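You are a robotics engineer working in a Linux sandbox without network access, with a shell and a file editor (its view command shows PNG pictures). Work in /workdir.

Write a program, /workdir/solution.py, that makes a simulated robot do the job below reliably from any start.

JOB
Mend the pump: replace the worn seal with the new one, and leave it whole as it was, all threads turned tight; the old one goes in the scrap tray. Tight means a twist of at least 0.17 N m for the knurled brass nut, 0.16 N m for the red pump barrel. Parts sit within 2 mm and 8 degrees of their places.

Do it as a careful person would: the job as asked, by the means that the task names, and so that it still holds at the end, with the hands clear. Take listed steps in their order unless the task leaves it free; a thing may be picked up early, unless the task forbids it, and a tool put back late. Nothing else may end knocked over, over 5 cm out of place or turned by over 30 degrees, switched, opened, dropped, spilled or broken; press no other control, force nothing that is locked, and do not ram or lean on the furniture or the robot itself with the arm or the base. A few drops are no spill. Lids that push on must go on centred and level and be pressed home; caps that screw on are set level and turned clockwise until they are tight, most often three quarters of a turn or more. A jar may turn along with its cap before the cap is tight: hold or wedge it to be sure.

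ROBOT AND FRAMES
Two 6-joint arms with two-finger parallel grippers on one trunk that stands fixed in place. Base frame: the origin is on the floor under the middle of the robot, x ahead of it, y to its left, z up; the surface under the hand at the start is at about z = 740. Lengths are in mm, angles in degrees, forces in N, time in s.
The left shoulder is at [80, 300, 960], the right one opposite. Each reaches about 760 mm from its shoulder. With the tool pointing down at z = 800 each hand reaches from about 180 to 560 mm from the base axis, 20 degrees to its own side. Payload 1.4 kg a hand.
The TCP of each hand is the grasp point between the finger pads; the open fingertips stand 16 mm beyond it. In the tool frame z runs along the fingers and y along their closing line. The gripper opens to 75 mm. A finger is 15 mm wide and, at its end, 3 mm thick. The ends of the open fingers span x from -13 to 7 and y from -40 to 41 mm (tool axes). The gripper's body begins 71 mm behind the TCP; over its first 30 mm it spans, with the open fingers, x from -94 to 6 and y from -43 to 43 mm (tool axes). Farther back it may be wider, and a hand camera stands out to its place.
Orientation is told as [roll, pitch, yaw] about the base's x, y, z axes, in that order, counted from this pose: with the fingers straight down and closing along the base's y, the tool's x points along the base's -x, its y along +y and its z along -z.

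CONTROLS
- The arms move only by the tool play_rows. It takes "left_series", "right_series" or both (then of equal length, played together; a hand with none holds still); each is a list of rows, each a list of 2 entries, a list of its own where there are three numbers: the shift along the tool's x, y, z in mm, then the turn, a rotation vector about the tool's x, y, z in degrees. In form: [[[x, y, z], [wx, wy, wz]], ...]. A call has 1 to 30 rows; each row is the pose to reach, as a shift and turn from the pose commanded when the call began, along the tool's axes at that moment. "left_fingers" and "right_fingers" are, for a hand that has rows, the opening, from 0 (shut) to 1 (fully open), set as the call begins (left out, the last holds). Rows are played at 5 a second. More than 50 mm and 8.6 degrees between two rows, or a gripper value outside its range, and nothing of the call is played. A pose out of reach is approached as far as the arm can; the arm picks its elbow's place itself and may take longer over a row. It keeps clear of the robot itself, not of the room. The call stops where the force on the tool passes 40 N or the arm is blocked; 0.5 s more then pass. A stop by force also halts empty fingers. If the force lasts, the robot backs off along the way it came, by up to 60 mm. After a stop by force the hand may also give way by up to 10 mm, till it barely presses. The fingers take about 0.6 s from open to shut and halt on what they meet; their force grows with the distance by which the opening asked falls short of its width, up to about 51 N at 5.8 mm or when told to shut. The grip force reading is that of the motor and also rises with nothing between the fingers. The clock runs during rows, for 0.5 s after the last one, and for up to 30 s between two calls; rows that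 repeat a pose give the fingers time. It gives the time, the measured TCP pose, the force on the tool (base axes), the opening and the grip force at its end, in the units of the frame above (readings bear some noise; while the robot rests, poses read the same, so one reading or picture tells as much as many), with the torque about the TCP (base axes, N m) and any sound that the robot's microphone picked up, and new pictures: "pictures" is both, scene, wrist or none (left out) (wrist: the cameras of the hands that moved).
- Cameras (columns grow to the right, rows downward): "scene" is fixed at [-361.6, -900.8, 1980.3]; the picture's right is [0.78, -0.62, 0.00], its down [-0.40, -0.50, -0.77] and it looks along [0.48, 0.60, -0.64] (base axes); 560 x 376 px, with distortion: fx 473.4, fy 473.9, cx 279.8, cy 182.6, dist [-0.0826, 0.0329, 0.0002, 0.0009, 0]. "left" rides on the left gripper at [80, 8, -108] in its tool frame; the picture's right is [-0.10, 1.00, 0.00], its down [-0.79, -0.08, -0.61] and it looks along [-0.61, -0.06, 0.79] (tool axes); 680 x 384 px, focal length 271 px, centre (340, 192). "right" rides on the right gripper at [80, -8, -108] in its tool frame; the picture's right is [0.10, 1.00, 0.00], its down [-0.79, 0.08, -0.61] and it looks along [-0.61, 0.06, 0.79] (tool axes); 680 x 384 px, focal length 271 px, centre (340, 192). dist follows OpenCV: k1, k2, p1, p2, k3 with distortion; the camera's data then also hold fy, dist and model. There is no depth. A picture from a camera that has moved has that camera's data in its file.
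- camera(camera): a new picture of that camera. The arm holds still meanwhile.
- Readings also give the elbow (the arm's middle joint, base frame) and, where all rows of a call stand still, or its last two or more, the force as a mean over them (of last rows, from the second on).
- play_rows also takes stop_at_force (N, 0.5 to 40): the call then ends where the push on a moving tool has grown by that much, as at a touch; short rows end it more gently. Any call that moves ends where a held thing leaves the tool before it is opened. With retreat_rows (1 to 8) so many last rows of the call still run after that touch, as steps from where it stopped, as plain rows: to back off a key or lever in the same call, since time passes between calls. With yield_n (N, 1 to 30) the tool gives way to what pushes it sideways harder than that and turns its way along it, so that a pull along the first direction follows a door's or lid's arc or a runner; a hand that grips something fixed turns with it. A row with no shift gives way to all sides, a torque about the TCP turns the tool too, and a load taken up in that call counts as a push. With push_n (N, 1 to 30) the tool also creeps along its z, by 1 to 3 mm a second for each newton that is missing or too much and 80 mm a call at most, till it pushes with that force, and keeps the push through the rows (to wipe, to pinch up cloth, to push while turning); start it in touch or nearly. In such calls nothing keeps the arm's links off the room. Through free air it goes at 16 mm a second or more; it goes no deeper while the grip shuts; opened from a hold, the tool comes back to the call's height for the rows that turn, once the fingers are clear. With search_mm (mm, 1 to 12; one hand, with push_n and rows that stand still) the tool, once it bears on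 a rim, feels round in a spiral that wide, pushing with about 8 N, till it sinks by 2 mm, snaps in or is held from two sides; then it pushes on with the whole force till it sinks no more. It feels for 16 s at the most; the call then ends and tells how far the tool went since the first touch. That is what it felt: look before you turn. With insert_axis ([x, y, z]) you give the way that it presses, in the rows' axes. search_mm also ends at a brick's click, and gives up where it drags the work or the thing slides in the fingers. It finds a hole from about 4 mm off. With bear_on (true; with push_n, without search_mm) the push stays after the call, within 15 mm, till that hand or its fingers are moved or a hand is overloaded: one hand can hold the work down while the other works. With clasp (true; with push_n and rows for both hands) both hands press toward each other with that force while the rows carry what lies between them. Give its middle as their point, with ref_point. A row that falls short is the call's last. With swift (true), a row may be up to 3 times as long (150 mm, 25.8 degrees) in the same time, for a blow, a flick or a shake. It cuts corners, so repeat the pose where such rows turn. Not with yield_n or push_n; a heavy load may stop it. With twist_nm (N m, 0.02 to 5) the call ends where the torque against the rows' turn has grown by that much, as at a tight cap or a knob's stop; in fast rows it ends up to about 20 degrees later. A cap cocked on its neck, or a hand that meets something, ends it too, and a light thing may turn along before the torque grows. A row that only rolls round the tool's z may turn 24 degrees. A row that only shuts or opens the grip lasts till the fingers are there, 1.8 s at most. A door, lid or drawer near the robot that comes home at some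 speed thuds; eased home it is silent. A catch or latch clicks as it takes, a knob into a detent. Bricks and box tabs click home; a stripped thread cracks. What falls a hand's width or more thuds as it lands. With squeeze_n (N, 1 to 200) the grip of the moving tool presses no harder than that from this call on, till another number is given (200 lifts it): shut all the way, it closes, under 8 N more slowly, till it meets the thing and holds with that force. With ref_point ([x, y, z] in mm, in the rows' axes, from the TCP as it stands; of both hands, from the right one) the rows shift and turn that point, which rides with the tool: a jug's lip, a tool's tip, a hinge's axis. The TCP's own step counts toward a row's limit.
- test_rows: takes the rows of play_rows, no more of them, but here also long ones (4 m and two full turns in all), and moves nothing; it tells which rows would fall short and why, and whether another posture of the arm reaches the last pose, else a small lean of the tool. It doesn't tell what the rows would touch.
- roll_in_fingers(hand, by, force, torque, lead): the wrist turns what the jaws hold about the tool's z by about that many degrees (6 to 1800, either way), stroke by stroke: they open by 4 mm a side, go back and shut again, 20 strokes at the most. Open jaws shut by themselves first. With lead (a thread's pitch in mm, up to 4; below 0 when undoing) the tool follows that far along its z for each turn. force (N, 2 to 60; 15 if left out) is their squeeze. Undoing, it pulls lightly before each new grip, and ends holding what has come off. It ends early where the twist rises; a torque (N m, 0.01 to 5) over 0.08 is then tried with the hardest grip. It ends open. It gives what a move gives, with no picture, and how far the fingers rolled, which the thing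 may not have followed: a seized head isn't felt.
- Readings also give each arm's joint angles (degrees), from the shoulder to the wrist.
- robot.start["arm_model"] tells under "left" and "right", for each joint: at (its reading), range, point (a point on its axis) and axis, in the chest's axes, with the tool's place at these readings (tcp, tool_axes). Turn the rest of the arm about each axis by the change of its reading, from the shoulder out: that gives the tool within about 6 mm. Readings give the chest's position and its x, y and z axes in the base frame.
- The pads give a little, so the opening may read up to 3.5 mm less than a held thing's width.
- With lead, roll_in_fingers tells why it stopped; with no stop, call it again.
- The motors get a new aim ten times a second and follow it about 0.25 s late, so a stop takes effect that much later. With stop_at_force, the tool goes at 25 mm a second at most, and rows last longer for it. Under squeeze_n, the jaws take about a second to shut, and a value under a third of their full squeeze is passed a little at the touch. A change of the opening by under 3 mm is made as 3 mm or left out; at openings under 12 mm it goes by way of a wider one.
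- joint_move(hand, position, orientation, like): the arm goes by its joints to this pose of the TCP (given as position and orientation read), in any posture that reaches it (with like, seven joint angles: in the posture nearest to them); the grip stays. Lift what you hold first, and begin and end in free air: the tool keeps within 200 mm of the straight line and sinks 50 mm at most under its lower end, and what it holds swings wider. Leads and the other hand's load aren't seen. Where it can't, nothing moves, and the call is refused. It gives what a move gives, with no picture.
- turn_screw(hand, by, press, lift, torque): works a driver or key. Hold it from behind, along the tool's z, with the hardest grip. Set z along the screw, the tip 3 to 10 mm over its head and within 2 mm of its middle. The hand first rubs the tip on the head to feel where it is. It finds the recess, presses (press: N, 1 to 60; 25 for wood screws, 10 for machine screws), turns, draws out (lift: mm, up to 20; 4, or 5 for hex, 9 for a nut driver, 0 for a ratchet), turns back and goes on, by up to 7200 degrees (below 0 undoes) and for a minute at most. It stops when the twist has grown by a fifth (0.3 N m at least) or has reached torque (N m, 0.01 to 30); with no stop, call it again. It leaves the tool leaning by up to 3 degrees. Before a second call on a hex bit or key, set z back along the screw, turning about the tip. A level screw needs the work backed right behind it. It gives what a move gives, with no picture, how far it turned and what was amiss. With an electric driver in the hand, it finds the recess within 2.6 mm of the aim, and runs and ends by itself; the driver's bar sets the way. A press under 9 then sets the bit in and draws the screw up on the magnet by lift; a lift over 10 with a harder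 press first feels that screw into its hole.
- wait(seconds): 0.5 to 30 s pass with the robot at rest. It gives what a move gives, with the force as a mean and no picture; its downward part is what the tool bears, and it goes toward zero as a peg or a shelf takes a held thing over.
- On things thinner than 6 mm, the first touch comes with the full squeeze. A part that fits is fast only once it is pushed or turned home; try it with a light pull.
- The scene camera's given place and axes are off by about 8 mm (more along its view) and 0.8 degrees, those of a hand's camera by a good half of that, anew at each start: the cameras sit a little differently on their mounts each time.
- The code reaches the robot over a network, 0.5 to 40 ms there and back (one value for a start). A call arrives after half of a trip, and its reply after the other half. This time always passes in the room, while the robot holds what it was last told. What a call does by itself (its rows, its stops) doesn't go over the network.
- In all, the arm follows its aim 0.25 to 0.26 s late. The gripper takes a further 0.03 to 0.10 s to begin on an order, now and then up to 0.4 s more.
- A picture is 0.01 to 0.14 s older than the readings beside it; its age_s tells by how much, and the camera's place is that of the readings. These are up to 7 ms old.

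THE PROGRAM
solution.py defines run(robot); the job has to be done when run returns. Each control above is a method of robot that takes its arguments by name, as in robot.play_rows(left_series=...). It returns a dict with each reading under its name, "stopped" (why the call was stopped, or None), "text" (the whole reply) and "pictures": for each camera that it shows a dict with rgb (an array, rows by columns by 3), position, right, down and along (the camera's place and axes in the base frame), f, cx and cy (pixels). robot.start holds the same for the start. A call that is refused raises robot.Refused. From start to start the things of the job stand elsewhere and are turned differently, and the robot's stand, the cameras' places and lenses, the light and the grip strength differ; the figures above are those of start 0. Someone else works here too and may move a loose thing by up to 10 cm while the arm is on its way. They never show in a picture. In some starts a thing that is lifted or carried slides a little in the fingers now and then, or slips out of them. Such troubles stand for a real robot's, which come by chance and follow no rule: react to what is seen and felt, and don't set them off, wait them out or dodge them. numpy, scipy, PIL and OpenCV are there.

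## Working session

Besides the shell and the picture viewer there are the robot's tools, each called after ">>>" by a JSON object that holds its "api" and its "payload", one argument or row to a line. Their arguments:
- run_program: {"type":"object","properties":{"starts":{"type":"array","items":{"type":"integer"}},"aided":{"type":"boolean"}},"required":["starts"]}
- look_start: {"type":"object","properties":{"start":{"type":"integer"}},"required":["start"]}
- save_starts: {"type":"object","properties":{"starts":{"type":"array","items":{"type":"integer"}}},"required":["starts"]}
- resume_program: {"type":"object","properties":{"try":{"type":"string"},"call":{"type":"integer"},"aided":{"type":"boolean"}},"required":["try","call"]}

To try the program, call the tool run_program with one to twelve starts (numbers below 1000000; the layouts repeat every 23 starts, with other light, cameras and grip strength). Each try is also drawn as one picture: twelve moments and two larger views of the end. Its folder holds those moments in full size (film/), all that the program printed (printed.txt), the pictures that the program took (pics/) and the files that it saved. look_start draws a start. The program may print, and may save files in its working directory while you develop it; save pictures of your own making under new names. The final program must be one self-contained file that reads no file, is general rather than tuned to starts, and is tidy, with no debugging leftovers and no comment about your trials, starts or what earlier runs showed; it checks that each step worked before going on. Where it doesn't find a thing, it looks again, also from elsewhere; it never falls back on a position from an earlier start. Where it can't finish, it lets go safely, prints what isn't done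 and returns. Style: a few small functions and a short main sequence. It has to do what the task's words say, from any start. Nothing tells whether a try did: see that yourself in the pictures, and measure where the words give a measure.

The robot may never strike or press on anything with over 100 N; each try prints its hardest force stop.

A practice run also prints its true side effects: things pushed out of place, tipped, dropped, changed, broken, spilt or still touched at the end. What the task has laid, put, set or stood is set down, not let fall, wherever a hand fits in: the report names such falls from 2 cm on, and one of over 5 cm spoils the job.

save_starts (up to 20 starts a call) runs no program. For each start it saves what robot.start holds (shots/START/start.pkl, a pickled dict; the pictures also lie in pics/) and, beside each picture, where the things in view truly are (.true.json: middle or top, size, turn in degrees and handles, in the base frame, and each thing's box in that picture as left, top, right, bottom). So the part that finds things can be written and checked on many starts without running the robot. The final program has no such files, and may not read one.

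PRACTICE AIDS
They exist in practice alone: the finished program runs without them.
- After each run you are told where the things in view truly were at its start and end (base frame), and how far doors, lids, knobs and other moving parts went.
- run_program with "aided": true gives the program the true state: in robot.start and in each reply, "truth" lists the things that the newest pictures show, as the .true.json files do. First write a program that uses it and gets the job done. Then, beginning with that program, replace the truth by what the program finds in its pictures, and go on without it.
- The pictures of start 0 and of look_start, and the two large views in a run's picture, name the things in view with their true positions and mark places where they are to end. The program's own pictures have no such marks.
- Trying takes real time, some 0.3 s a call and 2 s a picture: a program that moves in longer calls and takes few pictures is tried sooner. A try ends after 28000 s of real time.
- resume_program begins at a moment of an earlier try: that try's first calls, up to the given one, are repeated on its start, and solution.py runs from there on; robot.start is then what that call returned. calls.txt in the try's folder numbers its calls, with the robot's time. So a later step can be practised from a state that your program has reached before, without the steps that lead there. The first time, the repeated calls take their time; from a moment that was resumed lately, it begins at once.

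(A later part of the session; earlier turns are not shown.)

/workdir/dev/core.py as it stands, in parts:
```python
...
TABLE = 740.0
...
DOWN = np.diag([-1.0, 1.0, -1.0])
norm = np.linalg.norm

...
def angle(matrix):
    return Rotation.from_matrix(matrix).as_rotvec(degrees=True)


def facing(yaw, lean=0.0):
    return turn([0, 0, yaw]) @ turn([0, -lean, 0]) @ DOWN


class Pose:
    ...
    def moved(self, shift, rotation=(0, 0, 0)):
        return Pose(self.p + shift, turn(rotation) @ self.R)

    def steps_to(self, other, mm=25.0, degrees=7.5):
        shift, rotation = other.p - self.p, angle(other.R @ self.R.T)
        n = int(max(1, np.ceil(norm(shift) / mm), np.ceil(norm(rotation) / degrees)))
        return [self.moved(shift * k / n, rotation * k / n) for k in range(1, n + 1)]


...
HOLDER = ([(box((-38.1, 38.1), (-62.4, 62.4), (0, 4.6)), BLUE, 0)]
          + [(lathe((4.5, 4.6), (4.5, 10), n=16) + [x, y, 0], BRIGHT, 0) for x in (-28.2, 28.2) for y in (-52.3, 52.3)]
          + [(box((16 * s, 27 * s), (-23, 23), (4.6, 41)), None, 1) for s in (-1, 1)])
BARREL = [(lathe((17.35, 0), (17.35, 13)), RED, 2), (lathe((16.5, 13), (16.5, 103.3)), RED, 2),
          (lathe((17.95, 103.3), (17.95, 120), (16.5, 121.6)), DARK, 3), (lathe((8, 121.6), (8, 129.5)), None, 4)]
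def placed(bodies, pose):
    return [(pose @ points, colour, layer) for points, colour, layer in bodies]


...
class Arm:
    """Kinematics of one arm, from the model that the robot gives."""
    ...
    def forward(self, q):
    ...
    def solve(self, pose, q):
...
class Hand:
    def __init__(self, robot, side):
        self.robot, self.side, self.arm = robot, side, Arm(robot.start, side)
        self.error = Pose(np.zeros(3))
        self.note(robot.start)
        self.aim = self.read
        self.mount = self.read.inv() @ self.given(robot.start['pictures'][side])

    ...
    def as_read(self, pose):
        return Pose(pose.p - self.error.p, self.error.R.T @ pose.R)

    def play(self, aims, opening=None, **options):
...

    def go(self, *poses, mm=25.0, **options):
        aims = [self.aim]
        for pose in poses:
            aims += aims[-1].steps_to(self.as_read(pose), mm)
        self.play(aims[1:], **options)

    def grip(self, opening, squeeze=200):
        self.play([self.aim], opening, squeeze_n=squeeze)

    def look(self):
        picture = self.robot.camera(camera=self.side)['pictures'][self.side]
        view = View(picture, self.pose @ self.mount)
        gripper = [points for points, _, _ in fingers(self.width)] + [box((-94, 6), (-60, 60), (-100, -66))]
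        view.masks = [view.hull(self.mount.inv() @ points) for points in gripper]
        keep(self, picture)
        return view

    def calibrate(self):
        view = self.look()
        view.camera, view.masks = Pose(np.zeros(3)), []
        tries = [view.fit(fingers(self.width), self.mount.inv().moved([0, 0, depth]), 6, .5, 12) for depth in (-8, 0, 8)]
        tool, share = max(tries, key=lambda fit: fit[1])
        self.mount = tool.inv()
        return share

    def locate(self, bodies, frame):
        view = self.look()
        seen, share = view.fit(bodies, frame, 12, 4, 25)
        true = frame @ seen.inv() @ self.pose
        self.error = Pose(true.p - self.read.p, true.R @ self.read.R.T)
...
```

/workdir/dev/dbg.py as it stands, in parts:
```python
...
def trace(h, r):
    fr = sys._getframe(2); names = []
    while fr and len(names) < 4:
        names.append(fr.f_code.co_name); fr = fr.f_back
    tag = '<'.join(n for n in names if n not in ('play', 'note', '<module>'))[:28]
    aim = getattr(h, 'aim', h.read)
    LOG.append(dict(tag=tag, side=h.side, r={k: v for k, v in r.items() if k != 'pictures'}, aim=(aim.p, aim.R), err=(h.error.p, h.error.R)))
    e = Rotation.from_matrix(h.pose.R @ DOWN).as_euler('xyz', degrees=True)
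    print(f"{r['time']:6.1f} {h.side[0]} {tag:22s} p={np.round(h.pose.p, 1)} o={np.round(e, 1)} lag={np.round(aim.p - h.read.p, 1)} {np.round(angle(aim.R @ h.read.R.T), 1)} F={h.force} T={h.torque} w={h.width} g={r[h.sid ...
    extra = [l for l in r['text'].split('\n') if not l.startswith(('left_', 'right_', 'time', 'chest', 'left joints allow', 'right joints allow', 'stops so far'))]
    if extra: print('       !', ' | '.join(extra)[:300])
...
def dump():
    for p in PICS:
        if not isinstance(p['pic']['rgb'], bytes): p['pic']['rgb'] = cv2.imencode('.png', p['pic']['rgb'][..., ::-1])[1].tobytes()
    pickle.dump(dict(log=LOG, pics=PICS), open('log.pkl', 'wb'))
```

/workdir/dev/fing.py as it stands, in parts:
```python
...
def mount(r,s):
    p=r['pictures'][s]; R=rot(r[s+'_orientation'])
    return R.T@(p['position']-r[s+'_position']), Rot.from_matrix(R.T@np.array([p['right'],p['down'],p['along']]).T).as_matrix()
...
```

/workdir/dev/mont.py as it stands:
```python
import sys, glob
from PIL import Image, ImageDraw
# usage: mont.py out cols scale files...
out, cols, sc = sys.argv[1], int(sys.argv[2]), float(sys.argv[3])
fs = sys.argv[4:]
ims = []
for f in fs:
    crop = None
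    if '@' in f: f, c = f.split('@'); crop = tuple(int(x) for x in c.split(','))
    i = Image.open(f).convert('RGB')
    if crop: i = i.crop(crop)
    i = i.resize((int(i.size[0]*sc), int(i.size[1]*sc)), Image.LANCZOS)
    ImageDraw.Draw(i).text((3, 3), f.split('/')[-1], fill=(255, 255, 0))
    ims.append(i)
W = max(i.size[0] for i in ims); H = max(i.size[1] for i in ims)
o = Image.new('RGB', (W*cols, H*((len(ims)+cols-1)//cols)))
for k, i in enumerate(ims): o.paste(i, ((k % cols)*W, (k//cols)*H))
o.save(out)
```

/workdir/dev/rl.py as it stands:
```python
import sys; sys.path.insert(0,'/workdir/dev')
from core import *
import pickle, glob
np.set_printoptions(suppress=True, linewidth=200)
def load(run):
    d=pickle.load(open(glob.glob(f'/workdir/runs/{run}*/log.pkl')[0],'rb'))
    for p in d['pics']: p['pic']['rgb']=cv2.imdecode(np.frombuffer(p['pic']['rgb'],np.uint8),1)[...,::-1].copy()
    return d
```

```bash
cd /workdir/runs/007_start1; sed -n 1,28p printed.txt | cut -c1-190 | sed 's/<main<run *//'; grep locate printed.txt; ls pics/*left.png | tr '\n' ' '; python3 /workdir/dev/mont.py /tmp/a.png 4 1.3 $(ls pics/*_left.png | sed -n '3,5p;11p' | sed 's/$/@200,0,480,384/')
```

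```text
   0.0 l __init__p=[397.4 301.2 885.6] o=[ 0.6 -0.3 -0.7] lag=[0. 0. 0.] [0. 0. 0.] F=[-0.5 -0.9 -0.2] T=[-0.02  0.01 -0.01] w=74.9 g=0.0
   1.6 l gop=[302.4 251.8 899.1] o=[ 0.3  0.3 -0.2] lag=[-2.4 -1.8  0.9] [-0.3 -0.3  0.2] F=[ 6.1 -0.3 -0.2] T=[ 0.03 -0.01 -0.09] w=74.9 g=0.1
       pic 0
0.9444444444444444 [  77.23076853    6.15770508 -105.26332249]
   4.4 l gop=[433.9 118.  956.9] o=[ -0.5 -24.4 -24.2] lag=[ 3.1 -3.  -1.9] [ 0.2 -0.7 -0.6] F=[-7.1  4.3 -2.9] T=[-0.05  0.06  0.03] w=74.9 g=0.0
       pic 1
   locate 0.88 [0.4 0.2 1.6] [-0.8  0.1  2.4] true [434.3 118.2 958.5]
   7.3 l gop=[480.  107.1 897.7] o=[  0.9 -12.  -79.4] lag=[-3.  -2.1 -7.7] [-0.1  0.9 -0.8] F=[-7.4  3.4  0.3] T=[ 0.05 -0.07  0.11] w=74.9 g=0.1
       pic 2
   locate 0.93 [-0.8  1.3  0.2] [ 0.3 -0.3  2.8] true [478.8 108.2 896.3]
   8.1 l gop=[477.6 106.4 893.7] o=[  0.9 -11.8 -79.5] lag=[-0.6 -1.4 -3.7] [-0.3  0.9 -0.7] F=[-7.9  3.9 -2.2] T=[ 0.06 -0.08  0.08] w=48.0 g=0.1
   9.2 l gripp=[477.1 106.6 893.8] o=[  0.6 -11.8 -79.6] lag=[-0.1 -1.6 -3.8] [-0.2  0.6 -0.5] F=[-10.7   4.5   0.3] T=[-0.08 -0.36  0.03] w=34.7 g=36.3
  10.2 l gop=[477.2 106.8 894.2] o=[  0.5 -11.6 -72.4] lag=[-0.2 -1.8 -3.2] [-0.5  0.4  2.3] F=[ 3.6 -0.9  1.3] T=[ 0.01 -0.1  -0.36] w=34.7 g=36.5
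  11.6 l gop=[476.6 107.8 893.9] o=[  0.7 -11.3 -51.2] lag=[ 0.4 -2.8 -2.9] [-1.   0.1  1.1] F=[-0.6  0.9  1.6] T=[ 0.    0.04 -0.18] w=34.7 g=36.0
  13.1 l gop=[475.6 107.8 893.9] o=[  0.8 -11.4 -21.3] lag=[ 1.4 -2.8 -2.9] [-1.  -0.2  1.1] F=[-5.   2.4 -0.8] T=[ 0.11 -0.02 -0.19] w=34.7 g=35.7
  14.4 l gop=[474.5 107.3 894.2] o=[  1.1 -12.2   8.3] lag=[ 2.5 -2.3 -3.2] [-1.1  0.1  1.5] F=[-0.6 -0.2  2. ] T=[ 0.17  0.04 -0.18] w=34.7 g=35.7
  16.0 l gop=[474.1 106.2 894. ] o=[  0.4 -13.   38.7] lag=[ 2.9 -1.2 -3. ] [-0.9  0.5  1.2] F=[-4.5  3.2  0.4] T=[ 0.25  0.25 -0.16] w=34.7 g=35.7
       pic 3
   locate 0.89 [ 1.5 -0.4 -0. ] [-0.5 -0.7  2.3] true [476.4 104.5 893.8]
  16.9 l gop=[475.9 104.8 894.3] o=[ -0.1 -12.5  39.2] lag=[1.1 0.2 3.7] [-0.2  0.4  0.8] F=[-10.3   4.6  -6.4] T=[-0.12 -0.06 -0.13] w=34.7 g=36.0
  17.6 l gop=[476.4 104.5 894. ] o=[ -0.2 -12.6  39.2] lag=[ 0.6  0.5 -3. ] [-0.2  0.6  0.8] F=[-2.1 -0.3  0. ] T=[-0.1  -0.07 -0.08] w=34.7 g=36.2
  18.6 l gripp=[476.1 104.6 894. ] o=[  0.  -12.5  39.4] lag=[ 0.9  0.4 -3. ] [-0.3  0.4  0.6] F=[-6.1  2.5 -1.9] T=[ 0.06 -0.07 -0.08] w=48.0 g=0.0
  22.5 l gop=[478.3 108.7 891.9] o=[  0.5 -11.7 -79.6] lag=[-1.3 -3.7 -1.9] [-0.3  0.4 -0.5] F=[-5.7  3.2 -1. ] T=[ 0.09 -0.11  0.14] w=48.0 g=0.1
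  23.6 l gripp=[478.2 108.3 891.9] o=[  0.5 -11.7 -79.6] lag=[-1.2 -3.3 -1.9] [-0.3  0.4 -0.5] F=[-1.6  1.8  0.6] T=[0.03 0.02 0.06] w=34.3 g=36.6
  24.6 l gop=[477.3 108.6 892.1] o=[  0.3 -11.4 -70.6] lag=[-0.3 -3.6 -1.1] [-0.6  0.1  0.5] F=[-0.9  1.1 -0.2] T=[ 0.02 -0.18 -0.14] w=34.3 g=36.5
  25.7 l gop=[475.4 108.3 892.1] o=[  0.3 -11.2 -50.8] lag=[ 1.6 -3.3 -1.1] [-0.8 -0.3  0.8] F=[1.8 0.6 1.7] T=[-0.04  0.19 -0.13] w=34.3 g=36.0
  27.3 l gop=[473.2 107.  892.2] o=[  0.1 -10.9 -21.2] lag=[ 3.8 -2.  -1.2] [-0.5 -1.   1.2] F=[0.9 1.  2.2] T=[-0.22  0.06 -0.09] w=34.3 g=36.4
  28.6 l gop=[472.4 104.9 892.5] o=[  0.2 -11.2   8.8] lag=[ 4.6  0.1 -1.5] [-0.  -0.9  1.1] F=[ 3.8 -1.2  3.4] T=[-0.17 -0.02 -0.17] w=34.3 g=36.6
   locate 0.88 [0.4 0.2 1.6] [-0.8  0.1  2.4] true [434.3 118.2 958.5]
   locate 0.93 [-0.8  1.3  0.2] [ 0.3 -0.3  2.8] true [478.8 108.2 896.3]
   locate 0.89 [ 1.5 -0.4 -0. ] [-0.5 -0.7  2.3] true [476.4 104.5 893.8]
   locate 0.87 [ 0.8 -1.   0.1] [-0.6 -0.9  2.3] true [472.4 101.4 892. ]
   locate 0.88 [ 0.5 -1.6 -0.1] [-0.6 -1.   2.3] true [471.7 100.8 890.5]
   locate 0.86 [ 0.3 -1.6 -0.5] [-0.4 -0.9  2.3] true [470.1  99.7 891. ]
   locate 0.8 [-0.3 -1.8 -0.4] [-0.3 -1.2  2.3] true [470.   99.7 886.9]
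   locate 0.8 [-0.5 -1.8 -0.5] [-0.3 -1.3  2.3] true [470.8 100.3 888.3]
   locate 0.78 [-1.   2.9 -1.2] [-0.4 -0.4  2.7] true [477.8 114.1 887. ]
pics/000_left.png pics/002_left.png pics/004_left.png pics/007_left.png pics/016_left.png pics/030_left.png pics/043_left.png pics/056_left.png pics/069_left.png pics/083_left.png pics/089_left.png 
```

View /tmp/a.png

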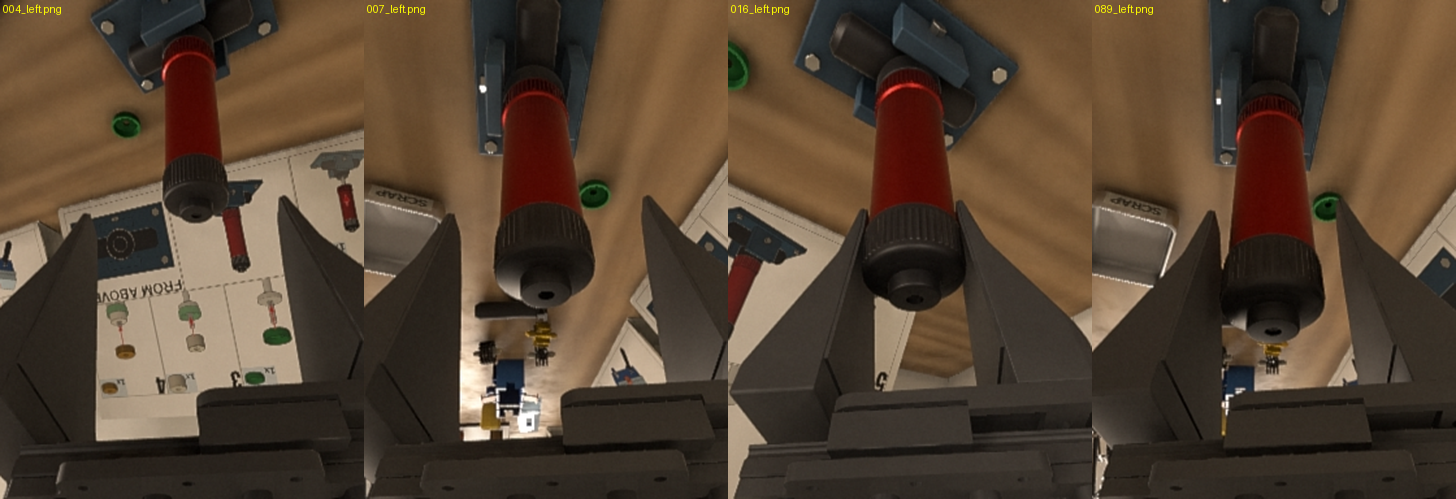

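```bash
cd /workdir/dev; cat > lag.py <<'EOF'
from rl import *
d=load(sys.argv[1]); st=pickle.load(open('/workdir/shots/1/start.pkl','rb')); A=Arm(st,'left')
prev=None
for e in d['log'][:int(sys.argv[2])]:
    r=e['r']; q0=np.array(r['left_joint angles'])[A.used]
    read=Pose(r['left_position'],Rotation.from_euler('xyz',r['left_orientation'],degrees=True).as_matrix()@DOWN)
    q=A.solve(read,q0); qa=A.solve(Pose(*e['aim']),q0)
    if prev is not None: print(f"{e['tag'][:4]} w{r['left_width']:4.0f}",'dq',np.round(q-prev,1),'lag',np.round(qa-q,2))
    prev=q
EOF
python3 lag.py 007 32
```

```text
go<m w  75 dq [  9.6 -19.2  22.2  -2.3  -0.4  10.1] lag [ 0.26 -0.82  0.66 -0.18 -0.25  0.46]
go<m w  75 dq [ 16.1  11.4 -26.9  -9.3  -0.1  -8. ] lag [ 0.36  0.41  0.02 -1.02  0.33 -0.41]
go<m w  75 dq [  0.2  25.2 -26.9  18.6  -8.8 -56.7] lag [ 0.23  0.55  0.76 -0.45 -0.53 -0.48]
go<m w  48 dq [-0.1  0.1  0.4 -0.3 -1.1 -0.4] lag [-0.03  0.89 -0.72  0.59 -0.71 -0.64]
grip w  35 dq [-0.1  0.2 -0.3  0.4 -0.2 -0.2] lag [ 0.02  0.74 -0.43  0.17 -0.52 -0.44]
go<m w  35 dq [-0.   0.1 -0.3 -0.8  1.1  7.2] lag [-0.05  0.31  0.19 -0.74 -0.33  2.35]
go<m w  35 dq [-0.3 -0.1  0.4 -2.5  3.7 20.8] lag [-0.07  0.06  0.57 -1.07 -0.74  1.17]
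go<m w  35 dq [-0.5 -0.1  0.3 -1.3  5.8 28.9] lag [-0.07 -0.01  0.69 -1.3  -0.57  1.21]
go<m w  35 dq [-0.3 -0.3  0.3  1.3  6.  28.8] lag [-0.26  0.54 -0.18 -0.59 -0.78  1.37]
go<m w  35 dq [-0.2  0.1 -0.4  4.2  4.4 30. ] lag [-0.41  1.1  -1.19  0.37 -0.97  0.95]
go<m w  35 dq [-0.   0.5 -0.9  1.1  0.   0.9] lag [-0.22  0.64 -1.95  1.72 -0.3   0.63]
go<m w  35 dq [ 0.   0.   0.1 -0.2  0.  -0. ] lag [-0.24  0.69 -0.51  0.37 -0.34  0.63]
grip w  48 dq [ 0.   0.2 -0.3  0.4  0.   0.2] lag [-0.24  0.49 -0.17 -0.04 -0.37  0.39]
go<m w  48 dq [   1.2   -0.     0.6   -1.5  -20.4 -116.6] lag [ 0.31  0.43 -0.32  0.15 -0.49 -0.12]
grip w  34 dq [ 0.   0.  -0.   0.   0.   0.1] lag [ 0.26  0.4  -0.29  0.14 -0.5  -0.17]
go<m w  34 dq [-0.   0.  -0.  -1.   1.3  8.9] lag [ 0.2   0.1   0.06 -0.49 -0.48  0.81]
go<m w  34 dq [-0.1 -0.4  0.7 -2.4  3.3 19.5] lag [ 0.04  0.06  0.13 -0.9  -0.46  0.91]
go<m w  34 dq [-0.5 -0.   0.1 -0.9  5.3 28.6] lag [-0.02 -0.12  0.48 -1.47  0.19  1.18]
go<m w  34 dq [-0.4 -0.1  0.   1.5  5.5 29.3] lag [-0.15  0.24 -0.08 -0.86  0.46  0.9 ]
go<m w  34 dq [-0.1  0.5 -1.   4.3  4.2 29.7] lag [-0.41  0.41 -0.53  0.06  0.46  0.86]
go<m w  34 dq [-0.   0.  -0.2  0.3 -0.   0.1] lag [-0.47  0.64 -2.37  1.68  0.51  0.71]
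go<m w  34 dq [ 0.   0.2 -0.3  0.1  0.   0. ] lag [-0.48  0.51 -0.61  0.04  0.51  0.7 ]
grip w  48 dq [-0.1  0.  -0.4  0.1 -0.   0.5] lag [-0.4   0.46 -0.21 -0.1   0.53  0.22]
go<m w  48 dq [   1.    -0.     0.8   -1.9  -19.6 -116.3] lag [ 0.36  0.38 -0.51  0.47 -0.42 -0.61]
grip w  34 dq [ 0.1 -0.1  0.2  0.1 -0.1 -0.3] lag [ 0.3   0.48 -0.72  0.38 -0.28 -0.35]
go<m w  34 dq [-0.1  0.1 -0.1 -0.9  1.2  8.4] lag [ 0.23  0.14 -0.32 -0.34 -0.14  1.22]
go<m w  34 dq [-0.1 -0.   0.1 -1.9  3.5 19.9] lag [ 0.04 -0.2   0.34 -1.3  -0.32  0.9 ]
go<m w  34 dq [-0.5 -0.2  0.5 -1.3  5.2 28.8] lag [ 0.06 -0.15  0.27 -1.45  0.38  1.  ]
go<m w  34 dq [-0.4 -0.  -0.   1.4  5.2 29.1] lag [-0.07  0.15 -0.28 -0.82  0.96  0.89]
go<m w  34 dq [-0.1  0.6 -1.1  4.4  4.1 29.9] lag [-0.31  0.29 -0.61 -0.03  1.04  0.73]
go<m w  34 dq [ 0.   0.3 -0.6  0.7 -0.   0.1] lag [-0.41  0.09 -1.73  0.98  1.01  0.53]
```

```bash
cd /workdir/dev; python3 - <<'EOF'
s=open('core.py').read()
a=s.index("    def go(self"); b=s.index("    def grip(self")
s=s[:a]+'''    def go(self, *poses, mm=25.0, **options):
        """Straight moves; each joint is led by its friction's dead band."""
        path, q, aims = [self.goal], self.q, []
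        for pose in poses:
            path += path[-1].steps_to(self.as_read(pose), mm, 7)
        q = self.arm.solve(self.goal, q)
        for pose in path[1:]:
            before, q = q, self.arm.solve(pose, q)
            if q is None:
                raise RuntimeError('pose out of reach')
            self.lead += (np.sign(q - before) * FRICTION - self.lead) * (1 - np.exp(-abs(q - before) / .3))
            aims.append(self.arm.forward(q + self.lead)[0])
        self.goal = path[-1]
        self.play(aims, **options)

    def settle(self, pose, within=1.0, tries=6):
        self.goal = self.as_read(pose)
        q = self.arm.solve(self.goal, self.q)
        for _ in range(tries):
            if norm(self.goal.p - self.read.p) < within:
                break
            now = self.arm.solve(self.read, self.q)
            miss = q - now
            lead = self.arm.solve(self.aim, self.q) - now
            slack = np.maximum(0, .8 * FRICTION - lead * np.sign(miss))
            self.lead = lead + np.sign(miss) * np.minimum(slack, 3 * abs(miss))
            self.play([self.arm.forward(q + self.lead)[0]])

'''+s[b:]
s=s.replace("        self.aim = self.read\n        self.mount","        self.aim = self.goal = self.read\n        self.lead = np.zeros(6)\n        self.mount")
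s=s.replace("            self.aim = self.read\n        trace","            self.aim = self.goal = self.read\n            self.lead = np.zeros(6)\n        trace")
s=s.replace("norm = np.linalg.norm","FRICTION = np.array([.33, .5, .5, .6, .5, .45])\nnorm = np.linalg.norm")
open('core.py','w').write(s)
s=open('dbg.py').read()
s=s.replace("lag={np.round(aim.p - h.read.p, 1)} {np.round(angle(aim.R @ h.read.R.T), 1)}","miss={np.round(getattr(h, 'goal', aim).p - h.read.p, 1)}")
s=s.replace("'<module>')","'<module>', 'main', 'run')").replace("while fr and len(names) < 4:","while fr and len(names) < 4 and fr.f_code.co_name != 'run':").replace("{tag:22s}","{tag:14s}")
open('dbg.py','w').write(s)
EOF
cat > e6.py <<'EOF'
def run(robot):
    try: main(robot)
    finally: dump()
def main(robot):
    L = Hand(robot, 'left')
    th = {t['name']: t for t in robot.start['truth']}
    pump = Pose(th['red pump barrel']['centre'][:2] + [TABLE])
    def at(z, yaw, lean=12, deep=4, xy=pump.p):
        R = facing(yaw, lean)
        return Pose(np.r_[xy[:2], TABLE + z] + deep * facing(yaw)[:, 0], R)
    L.go(Pose([300, 250, 900], facing(0)))
    print(L.calibrate(), L.mount.p)
    whole = lambda rise: HOLDER + placed(BARREL, Pose([0, 0, 48.5 + rise]))
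    L.go(Pose([300, 250, 960], facing(0)), at(215, -25, 25).moved([-40, 10, 0]))
    L.locate(whole(0), pump)
    L.go(at(195, -100), at(150, -100))
    for k in range(14):
        rise = k * .62
        L.locate(whole(rise), pump)
        L.settle(at(150 + rise, -100))
        L.grip(0, 40)
        L.go(*[at(150.5 + rise, y) for y in range(-70, 51, 30)])
        z = L.read.p[2]
        L.go(at(158 + rise, 50))
        if L.read.p[2] - z > 3: break
        L.go(at(150 + rise, 50))
        L.grip(56)
        L.go(*[at(150.5 + rise, y) for y in range(20, -101, -30)])
    L.look()
    L.go(at(150 + rise, 50))
    L.grip(65)
    L.go(at(155, 15), at(155, -25), at(155, -25, 30), at(125, -25, 30))
    L.locate(whole(rise), pump)
    L.settle(at(125, -25, 30))
    L.grip(0, 40)
    for z in (145, 165, 185, 205, 225, 240, 255):
        L.go(at(z, -25, 30), mm=5)
        L.look()
    spot = [400, 290]
    L.go(at(255, -5, 30, xy=spot), at(100, -5, 30, xy=spot))
    L.look()
    L.go(at(65, -5, 30, xy=spot), mm=3)
    L.grip(70)
    L.look()
    L.go(at(65, -5, 30, xy=spot).moved([-40, 0, 70]), at(220, -5, 30, xy=spot).moved([-40, 0, 0]))
    for z, yaw, lean, back in ((200, -25, 25, 50), (175, -25, 12, 0), (165, -80, 12, 0), (165, 40, 12, 0), (160, -25, 35, 30), (120, -25, 45, 40)):
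        L.go(at(z, yaw, lean, back))
        L.locate(HOLDER, pump)
EOF
cat core.py dbg.py e6.py > ../solution.py
```

```text
(no output)
```

>>> {"api": "run_program", "payload": {
  "starts": [1],
  "aided": true
}}

```text
start 1: the program ran to its end; ended at 201 s after 138 calls; force stops 0; side effects: none; picture: runs/008_start1/film.png
truly, at the start (base frame, mm): new seal middle [538.0, 7.0, 745.0], turned -40.0 degrees; red pump barrel middle [477.0, 105.0, 854.0], turned -90.0 degrees; scrap top [358.0, -49.0, 744.0], turned 162.0 degrees; brush wheel middle [437.0, -290.0, 756.0], turned -75.0 degrees; front orange clip middle [432.0, -433.0, 776.0], turned to 80.0 degrees (shut 0.0, open 80.0); brush wheel middle [517.0, -300.0, 756.0], turned -84.0 degrees; paddle wheel middle [512.0, -235.0, 756.0], turned -100.0 degrees; black handle middle [470.0, -180.0, 751.0], turned -86.0 degrees; blue cleaner tub middle [461.0, -425.0, 764.0], turned -90.0 degrees; back orange clip middle [512.0, -433.0, 776.0], turned to 80.0 degrees (shut 0.0, open 80.0); yellow sponge middle [437.0, -550.0, 767.0], turned -76.0 degrees; scrap tray middle [358.0, -49.0, 751.0], turned 162.0 degrees; leaflet middle [726.0, -425.0, 873.0], turned -90.0 degrees; clear cleaner lid middle [517.0, -615.0, 758.0], turned -87.0 degrees; leaflet middle [739.0, 32.0, 873.0], turned -96.0 degrees
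truly, at the end (base frame, mm): new seal middle [538.0, 7.0, 745.0], turned -40.0 degrees; white spreader middle [477.0, 105.0, 866.0], turned -90.0 degrees; knurled brass nut middle [477.0, 105.0, 878.0], turned -90.0 degrees; red pump barrel middle [396.0, 291.0, 804.0], turned 46.0 degrees; worn seal middle [477.0, 105.0, 860.0], turned -90.0 degrees; scrap top [358.0, -49.0, 744.0], turned 162.0 degrees; brush wheel middle [437.0, -290.0, 756.0], turned -75.0 degrees; front orange clip middle [432.0, -433.0, 776.0], turned to 80.0 degrees (shut 0.0, open 80.0); brush wheel middle [517.0, -300.0, 756.0], turned -84.0 degrees; paddle wheel middle [512.0, -235.0, 756.0], turned -100.0 degrees; black handle middle [470.0, -180.0, 751.0], turned -86.0 degrees; blue cleaner tub middle [461.0, -425.0, 764.0], turned -90.0 degrees; back orange clip middle [512.0, -433.0, 776.0], turned to 80.0 degrees (shut 0.0, open 80.0); scrap tray middle [358.0, -49.0, 751.0], turned 162.0 degrees; yellow sponge middle [437.0, -550.0, 767.0], turned -76.0 degrees; leaflet middle [739.0, 32.0, 873.0], turned -96.0 degrees
truly, parts that move: front orange clip turns from 0 (shut) to 80 (open) degrees: 80 at the start, 80 to 80 on the way, 80 at the end; back orange clip turns from 0 (shut) to 80 (open) degrees: 80 at the start, 80 to 80 on the way, 80 at the end
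=[-0.01 -0.09  0.  ] w=33.9 g=38.6
       pic 15
 174.8 l go             p=[470.9 106.7 956.5] o=[ -0.5 -28.8 -24.7] miss=[2.5 0.  8.5] F=[ 0.3  0.6 -3. ] T=[-0.06 -0.1  -0.01] w=33.9 g=38.6
       pic 16
 176.0 l go             p=[470.2 107.1 971.7] o=[ -0.5 -28.6 -24.7] miss=[ 3.2 -0.4  8.3] F=[-0.1  0.6 -3.7] T=[-0.03 -0.08 -0.06] w=33.9 g=38.5
       pic 17
 177.2 l go             p=[471.5 106.5 988.4] o=[ -0.5 -28.9 -24.8] miss=[1.9 0.2 6.6] F=[-2.4  0.8 -3. ] T=[-0.08 -0.04 -0.05] w=33.9 g=38.7
       pic 18
 180.7 l go             p=[393.  291.1 838. ] o=[  0.1 -29.2  -4.7] miss=[ 3.  -0.7  2. ] F=[ 0.2 -0.6  1.7] T=[0.03 0.11 0.08] w=33.9 g=38.4
       pic 19
 183.8 l go             p=[393.4 291.2 810.2] o=[  0.1 -29.3  -4.8] miss=[ 2.6 -0.8 -5.2] F=[-2.2 -0.9 10.1] T=[0.13 0.23 0.06] w=33.9 g=38.7
 185.1 l grip           p=[397.6 290.8 808.7] o=[  0.2 -30.4  -4.8] miss=[-1.6 -0.4 -3.7] F=[ 0.7 -1.4  4.9] T=[0.02 0.12 0.05] w=70.2 g=0.0
       pic 20
 187.3 l go             p=[354.9 289.8 957.9] o=[  0.1 -29.7  -5. ] miss=[1.1 0.6 2.1] F=[-0.5 -0.1 -5. ] T=[ 0.02 -0.14 -0.03] w=70.2 g=0.1
 189.5 l go             p=[430.6 126.2 939.5] o=[ -0.4 -25.1 -24.6] miss=[ 1.1 -0.1  0.5] F=[-4.5  1.8 -0.2] T=[ 0.08 -0.01  0.15] w=70.2 g=0.2
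       pic 21
   locate 0.86 [-2.   1.5  1.2] [-0.9 -0.4  2.4] true [429.4 128.2 938.7]
 190.8 l go             p=[475.2 104.8 916.8] o=[ -0.2 -12.1 -25. ] miss=[ 1.8  0.2 -1.8] F=[-13.4   6.6  -3.4] T=[-0.08 -0.08  0.07] w=70.2 g=0.1
       pic 22
   locate 0.85 [-2.6 -0.5  0.7] [-0.3 -1.2  2.7] true [474.6 102.8 916.3]
 193.0 l go             p=[476.8 104.1 907.2] o=[  0.1 -12.  -79.8] miss=[ 0.2  0.9 -2.2] F=[-6.6  3.2 -1.6] T=[ 0.07 -0.12  0.12] w=70.2 g=0.0
       pic 23
   locate 0.84 [-0.2  4.6  0.4] [-0.7 -0.1  2.6] true [479.2 109.2 906.9]
 197.2 l go             p=[476.8 104.6 907.7] o=[ -0.2 -11.9  40.2] miss=[ 0.2  0.4 -2.7] F=[1.8 0.4 0.2] T=[-0.11  0.09 -0.13] w=70.2 g=0.1
       pic 24
   locate 0.82 [-4.2  1.   0.2] [-1.2 -2.5  1.7] true [472.8 101.  907.5]
 199.9 l go             p=[450.  117.5 896.8] o=[  0.2 -34.8 -24.8] miss=[-0.1  0.2  3.2] F=[ 6.9 -4.8  0.1] T=[0.08 0.08 0.11] w=70.2 g=0.0
       pic 25
   locate 0.78 [-1.   1.1  0.6] [-1.2  0.4  1.7] true [453.2 117.6 897.2]
 200.9 l go             p=[442.1 121.9 858.2] o=[ -0.1 -45.  -24.7] miss=[-1.3  0.   1.8] F=[ 7.7 -2.3 -1.9] T=[-0.02  0.17 -0.01] w=70.2 g=0.1
       pic 26
   locate 0.57 [1.  3.7 1.8] [-1.6  2.1  1. ] true [444.1 124.5 859.4]
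```

```bash
cd /workdir/runs/008_start1; sed -n 8,32p printed.txt | cut -c1-150; echo ...; grep -n "pic 1[01]" printed.txt; grep -B8 -A12 "pic 11$" printed.txt | cut -c1-150; python3 /workdir/dev/mont.py /tmp/a.png 6 1.05 $(ls pics/*_left.png | tail -12 | sed 's/$/@200,0,480,384/')
```

```text
   8.0 l go             p=[479.2 107.2 894.4] o=[  0.7 -12.4 -99.9] miss=[-1.5  1.7 -4.4] F=[ 7.9 -3.7  3.5] T=[0.02 0.12 0.04] w=74.9 g=0.1
       pic 2
   locate 0.89 [-1.7  1.5 -0.5] [ 0.5 -0.3  2.7] true [477.3 108.6 892.4]
   8.8 l settle         p=[477.1 108.5 892.3] o=[   0.2  -12.  -100.3] miss=[ 0.5  0.4 -2.3] F=[-9.7  4.1 -2.1] T=[ 0.04 -0.05  0.05] w=74.9 g=0.0
   9.6 l settle         p=[477.3 109.3 889.9] o=[  -0.1  -11.8 -100. ] miss=[ 0.3 -0.4  0.1] F=[-7.4  2.7  0. ] T=[-0.03 -0.13 -0.07] w=74.9 g=0.0
  11.5 l grip           p=[477.5 108.7 890.6] o=[  -0.2  -11.9 -100. ] miss=[ 0.1  0.2 -0.6] F=[-6.4  2.4  0.6] T=[ 0.08 -0.11 -0.01] w=34.3 g=37.2
  17.1 l go             p=[472.4 105.2 891.3] o=[  0.8 -12.5  49.5] miss=[ 2.  -3.3 -0.8] F=[-2.6  2.   0.2] T=[ 0.19  0.36 -0.11] w=34.3 g=36.9
  17.9 l go             p=[472.2 105.3 891.7] o=[  1.1 -12.3  49.5] miss=[ 2.2 -3.4  6.3] F=[-10.1   4.4  -5.4] T=[-0.06 -0.37 -0.18] w=34.3 g=37.1
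  18.6 l go             p=[472.5 104.9 891.1] o=[  1.  -12.4  49.5] miss=[ 1.9 -3.  -1.1] F=[ 1.1 -0.5  3.6] T=[-0.03 -0.12 -0.08] w=34.3 g=37.2
  19.5 l grip           p=[474.7 104.3 890.2] o=[  0.5 -12.5  49.8] miss=[-0.3 -2.4 -0.2] F=[ 1.6 -1.1  1.6] T=[ 0.07  0.12 -0.06] w=56.6 g=0.1
  25.1 l go             p=[477.1 108.6 892.6] o=[  -0.1  -12.  -100.2] miss=[ 0.5  0.3 -2.1] F=[-12.3   5.7  -2.4] T=[ 0.12 -0.1   0.11] w=56.6 g=0.0
       pic 3
   locate 0.89 [-0.9  1.4  0. ] [ 0.6 -0.5  2.8] true [477.9 108.5 893.1]
  26.0 l settle         p=[478.6 109.5 889.8] o=[  0.2 -12.  -99.9] miss=[-0.9 -0.6  0.8] F=[ 8.2 -3.4  1.3] T=[ 0.04  0.09 -0.09] w=56.6 g=0.1
  26.7 l settle         p=[475.7 108.5 890. ] o=[  -0.4  -11.9 -100.1] miss=[2.  0.4 0.6] F=[-9.9  5.1 -3.1] T=[ 0.01 -0.12 -0.02] w=56.6 g=0.0
  27.5 l settle         p=[479.6 109.5 890.6] o=[   0.3  -12.1 -100. ] miss=[-1.9 -0.6 -0. ] F=[-10.1   4.2  -3.1] T=[ 0.06 -0.02  0.08] w=56.6 g=0.0
  28.3 l settle         p=[475.3 108.3 891.2] o=[  -0.6  -12.1 -100. ] miss=[ 2.4  0.6 -0.6] F=[-10.    4.2  -3.4] T=[-0.03 -0.06  0.05] w=56.6 g=0.0
  29.1 l settle         p=[478.3 109.  888.5] o=[  0.1 -12.2 -99.9] miss=[-0.6 -0.1  2.1] F=[ 5.1 -2.3  0.7] T=[-0.04  0.03  0.  ] w=56.6 g=0.0
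  29.8 l settle         p=[475.8 108.7 889.7] o=[  -0.4  -12.1 -100. ] miss=[1.9 0.2 0.9] F=[-2.4  1.8 -1.4] T=[-0.06 -0.02 -0.05] w=56.6 g=0.1
  31.9 l grip           p=[477.5 108.  889.7] o=[   0.   -12.1 -100.1] miss=[0.2 0.9 0.9] F=[-4.7  1.5 -0.2] T=[0.01 0.04 0.02] w=34.3 g=34.9
  37.4 l go             p=[472.7 103.9 890.3] o=[  0.8 -12.5  49.5] miss=[ 1.7 -2.   0.8] F=[ 2.7 -0.5  1.3] T=[-0.26 -0.16 -0.15] w=34.3 g=34.1
  38.2 l go             p=[472.1 104.8 890.5] o=[  1.1 -12.3  49.6] miss=[ 2.3 -2.9  8.1] F=[-14.    7.5  -6.8] T=[-0.31 -0.48 -0.11] w=34.3 g=34.7
  38.9 l go             p=[472.9 104.2 890. ] o=[  0.9 -12.4  49.6] miss=[ 1.5 -2.3  0.6] F=[ 5.  -2.5  4.2] T=[-0.13 -0.05 -0.06] w=34.3 g=34.6
  40.3 l grip           p=[472.5 103.8 890.3] o=[  0.9 -12.4  49.4] miss=[ 1.9 -1.9  0.3] F=[ 0.4 -0.5  0.3] T=[0.   0.02 0.04] w=56.2 g=0.1
  45.8 l go             p=[477.5 108.3 892.9] o=[ -0.1 -12.1 -99.9] miss=[ 0.2  0.6 -1.8] F=[-7.4  3.1 -1.7] T=[ 0.06 -0.08  0.08] w=56.2 g=0.1
...
108:       pic 10
112:       pic 11
 148.7 l settle         p=[478.  108.8 894.6] o=[  -0.   -12.1 -100. ] miss=[-0.3  0.1 -0.3] F=[-1.1  1.1 -1.2] T=[-0.03  0.03  0.02] w=56.6 g=0.1
 150.8 l grip           p=[478.5 109.  894.6] o=[  0.1 -12.1 -99.9] miss=[-0.8 -0.1 -0.3] F=[ 4.5 -2.3  1.6] T=[-0.02  0.15  0.  ] w=34.3 g=34.8
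 156.3 l go             p=[473.1 104.9 894.6] o=[  0.7 -12.1  49.7] miss=[ 1.4 -3.   0.2] F=[-6.9  4.4  0.1] T=[-0.1  -0.02 -0.08] w=34.3 g=34.9
 157.1 l go             p=[473.5 104.6 902.2] o=[  0.6 -12.1  49.8] miss=[ 1.  -2.7  0.1] F=[-12.7   6.9  -4.1] T=[ 0.01 -0.09 -0.1 ] w=34.3 g=34.9
       pic 10
 157.9 l go             p=[474.  104.5 895.6] o=[  0.7 -12.1  49.9] miss=[ 0.5 -2.6 -1.3] F=[ 0.6 -0.5  4.1] T=[ 0.09  0.12 -0.06] w=34.3 g=34.9
 158.8 l grip           p=[474.6 104.1 891.5] o=[  0.4 -12.2  50.1] miss=[-0.1 -2.2  2.8] F=[ 1.6 -1.5  1.6] T=[ 0.05  0.04 -0.1 ] w=65.5 g=0.1
 162.8 l go             p=[474.9 105.5 869. ] o=[  0.1 -30.8 -24.9] miss=[-1.5  1.2 -4. ] F=[ 2.8 -3.4  2.7] T=[0.1  0.05 0.04] w=65.5 g=0.1
       pic 11
   locate 0.72 [-0.8 -0.5  2. ] [-0.4  0.8  2. ] true [475.1 103.7 871.3]
 163.7 l settle         p=[473.  106.6 863. ] o=[ -0.1 -29.5 -25. ] miss=[0.4 0.1 2. ] F=[ 2.8 -0.1  1.9] T=[-0.01  0.08 -0.05] w=65.5 g=0.1
 164.6 l settle         p=[472.8 107.3 861.1] o=[  0.2 -29.9 -24.9] miss=[ 0.6 -0.6  3.9] F=[ 7.9 -2.3 -1. ] T=[-0.01  0.13 -0.11] w=65.5 g=0.2
 165.3 l settle         p=[471.3 107.8 860.7] o=[ -0.  -29.5 -25. ] miss=[ 2.1 -1.1  4.3] F=[ 2.  -0.3 -2.6] T=[ 0.03 -0.04  0.07] w=65.5 g=0.0
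 166.1 l settle         p=[474.  106.3 865.6] o=[ -0.  -29.9 -24.8] miss=[-0.6  0.4 -0.6] F=[-1.2  0.2 -3.1] T=[ 0.02 -0.05 -0.05] w=65.5 g=0.1
 167.8 l grip           p=[473.7 104.8 866.9] o=[ -0.5 -29.9 -24.7] miss=[-0.3  1.9 -1.9] F=[ 0.3  0.3 -0.3] T=[-0.14  0.03 -0.07] w=33.9 g=38.2
 169.2 l go             p=[472.7 105.4 878.3] o=[ -0.5 -29.6 -24.7] miss=[0.7 1.3 6.7] F=[ 1.8  0.3 -4.4] T=[-0.07 -0.04 -0.08] w=33.9 g=38.5
       pic 12
 170.6 l go             p=[472.9 105.3 898. ] o=[ -0.5 -29.5 -24.7] miss=[0.5 1.4 7. ] F=[ 0.5 -0.2 -3.7] T=[-0.01 -0.09 -0.04] w=33.9 g=38.0
       pic 13
 172.0 l go             p=[473.3 105.6 917.8] o=[ -0.5 -29.5 -24.7] miss=[0.1 1.1 7.2] F=[ 0.7 -0.1 -3.7] T=[-0.05 -0.06 -0.02] w=33.9 g=38.5
       pic 14
```

View /tmp/a.png

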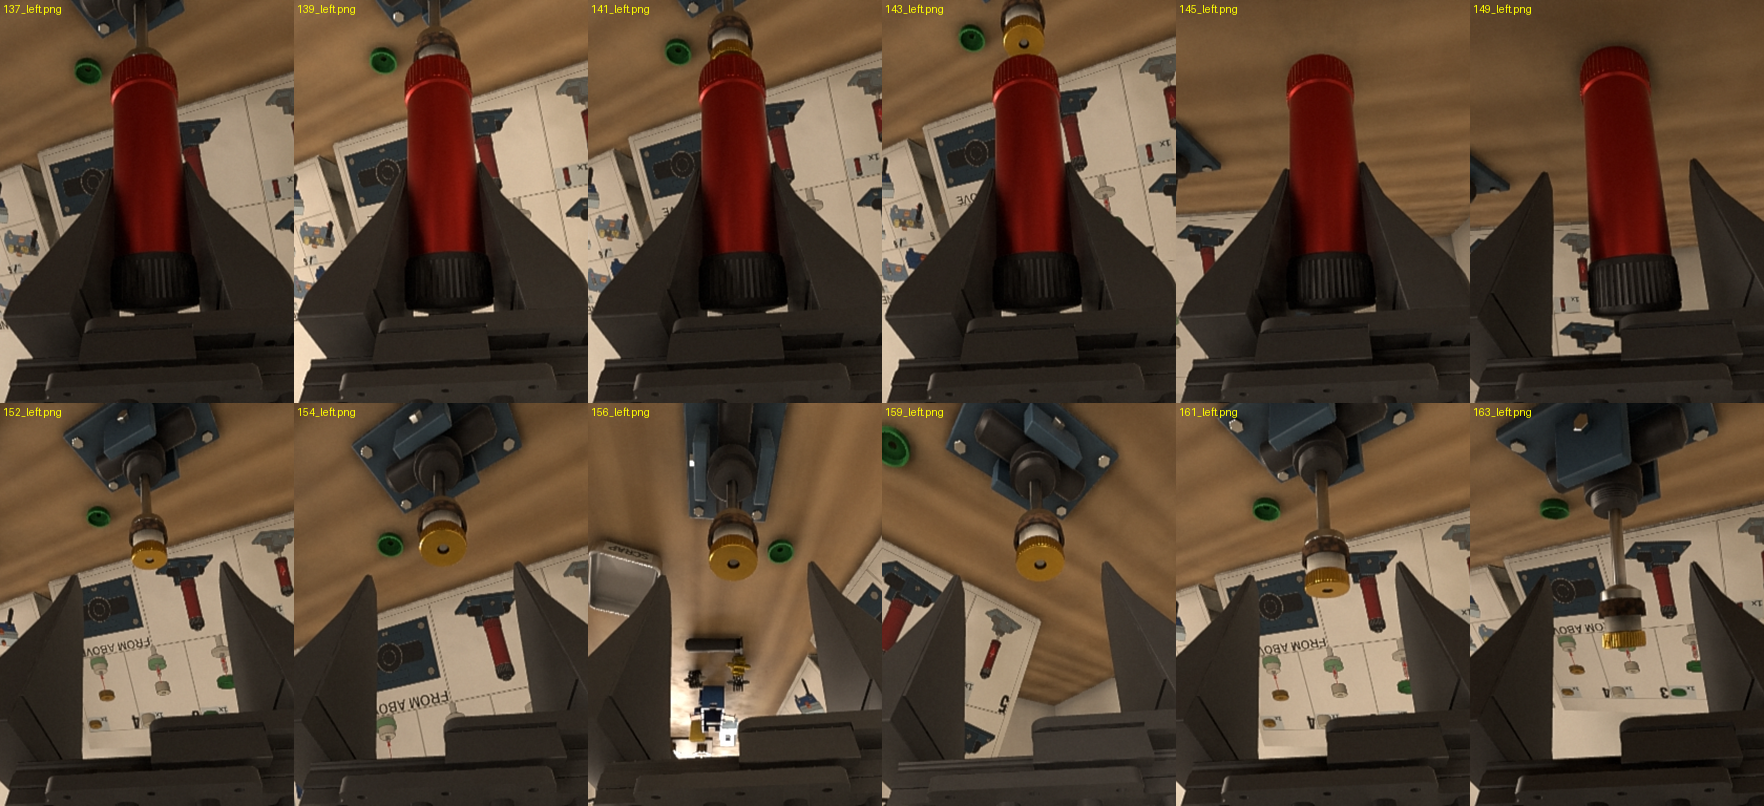

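```bash
cd /workdir/dev; python3 -c "
from rl import *
d=load('008')
seen={}
for e in d['log']:
    for t in e['r'].get('truth',[]):
        if any(k in t['name'] for k in ('seal','spreader','nut','barrel','leaflet')): seen[t['name']+str(t.get('yaw') if 'leaf' in t['name'] else '')]=t
for t in seen.values(): print(t)
"; cd ../runs/008_start1;  python3 /workdir/dev/mont.py /tmp/a.png 4 4.6 pics/154_left.png@295,30,385,190 pics/161_left.png@295,35,385,195 pics/163_left.png@300,80,390,240 pics/143_left.png@290,0,380,160
```

```text
{'name': 'new seal', 'centre': [538.0, 7.0, 745.0], 'size': [29.0, 29.0, 10.0], 'yaw': -40.0, 'tilt': 0, 'foot_top_z': [740.0, 750.0]}
{'name': 'red pump barrel', 'centre': [396.0, 291.0, 804.0], 'size': [35.0, 35.0, 128.0], 'yaw': 46.0, 'tilt': 0, 'foot_top_z': [740.0, 868.0]}
{'name': 'leaflet', 'centre': [726.0, -425.0, 873.0], 'size': [420.0, 193.0, 265.0], 'yaw': -90.0, 'tilt': 0, 'foot_top_z': [740.0, 1005.0]}
{'name': 'leaflet', 'centre': [739.0, 32.0, 873.0], 'size': [420.0, 193.0, 265.0], 'yaw': -96.0, 'tilt': 0, 'foot_top_z': [740.0, 1005.0]}
{'name': 'white spreader', 'centre': [477.0, 105.0, 866.0], 'size': [22.0, 22.0, 16.0], 'yaw': -90.0, 'tilt': 0, 'foot_top_z': [858.0, 874.0]}
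{'name': 'worn seal', 'centre': [477.0, 105.0, 860.0], 'size': [29.0, 29.0, 10.0], 'yaw': -90.0, 'tilt': 0, 'foot_top_z': [855.0, 865.0]}
{'name': 'knurled brass nut', 'centre': [477.0, 105.0, 878.0], 'size': [25.0, 25.0, 9.0], 'yaw': -90.0, 'tilt': 0, 'foot_top_z': [874.0, 883.0]}
```

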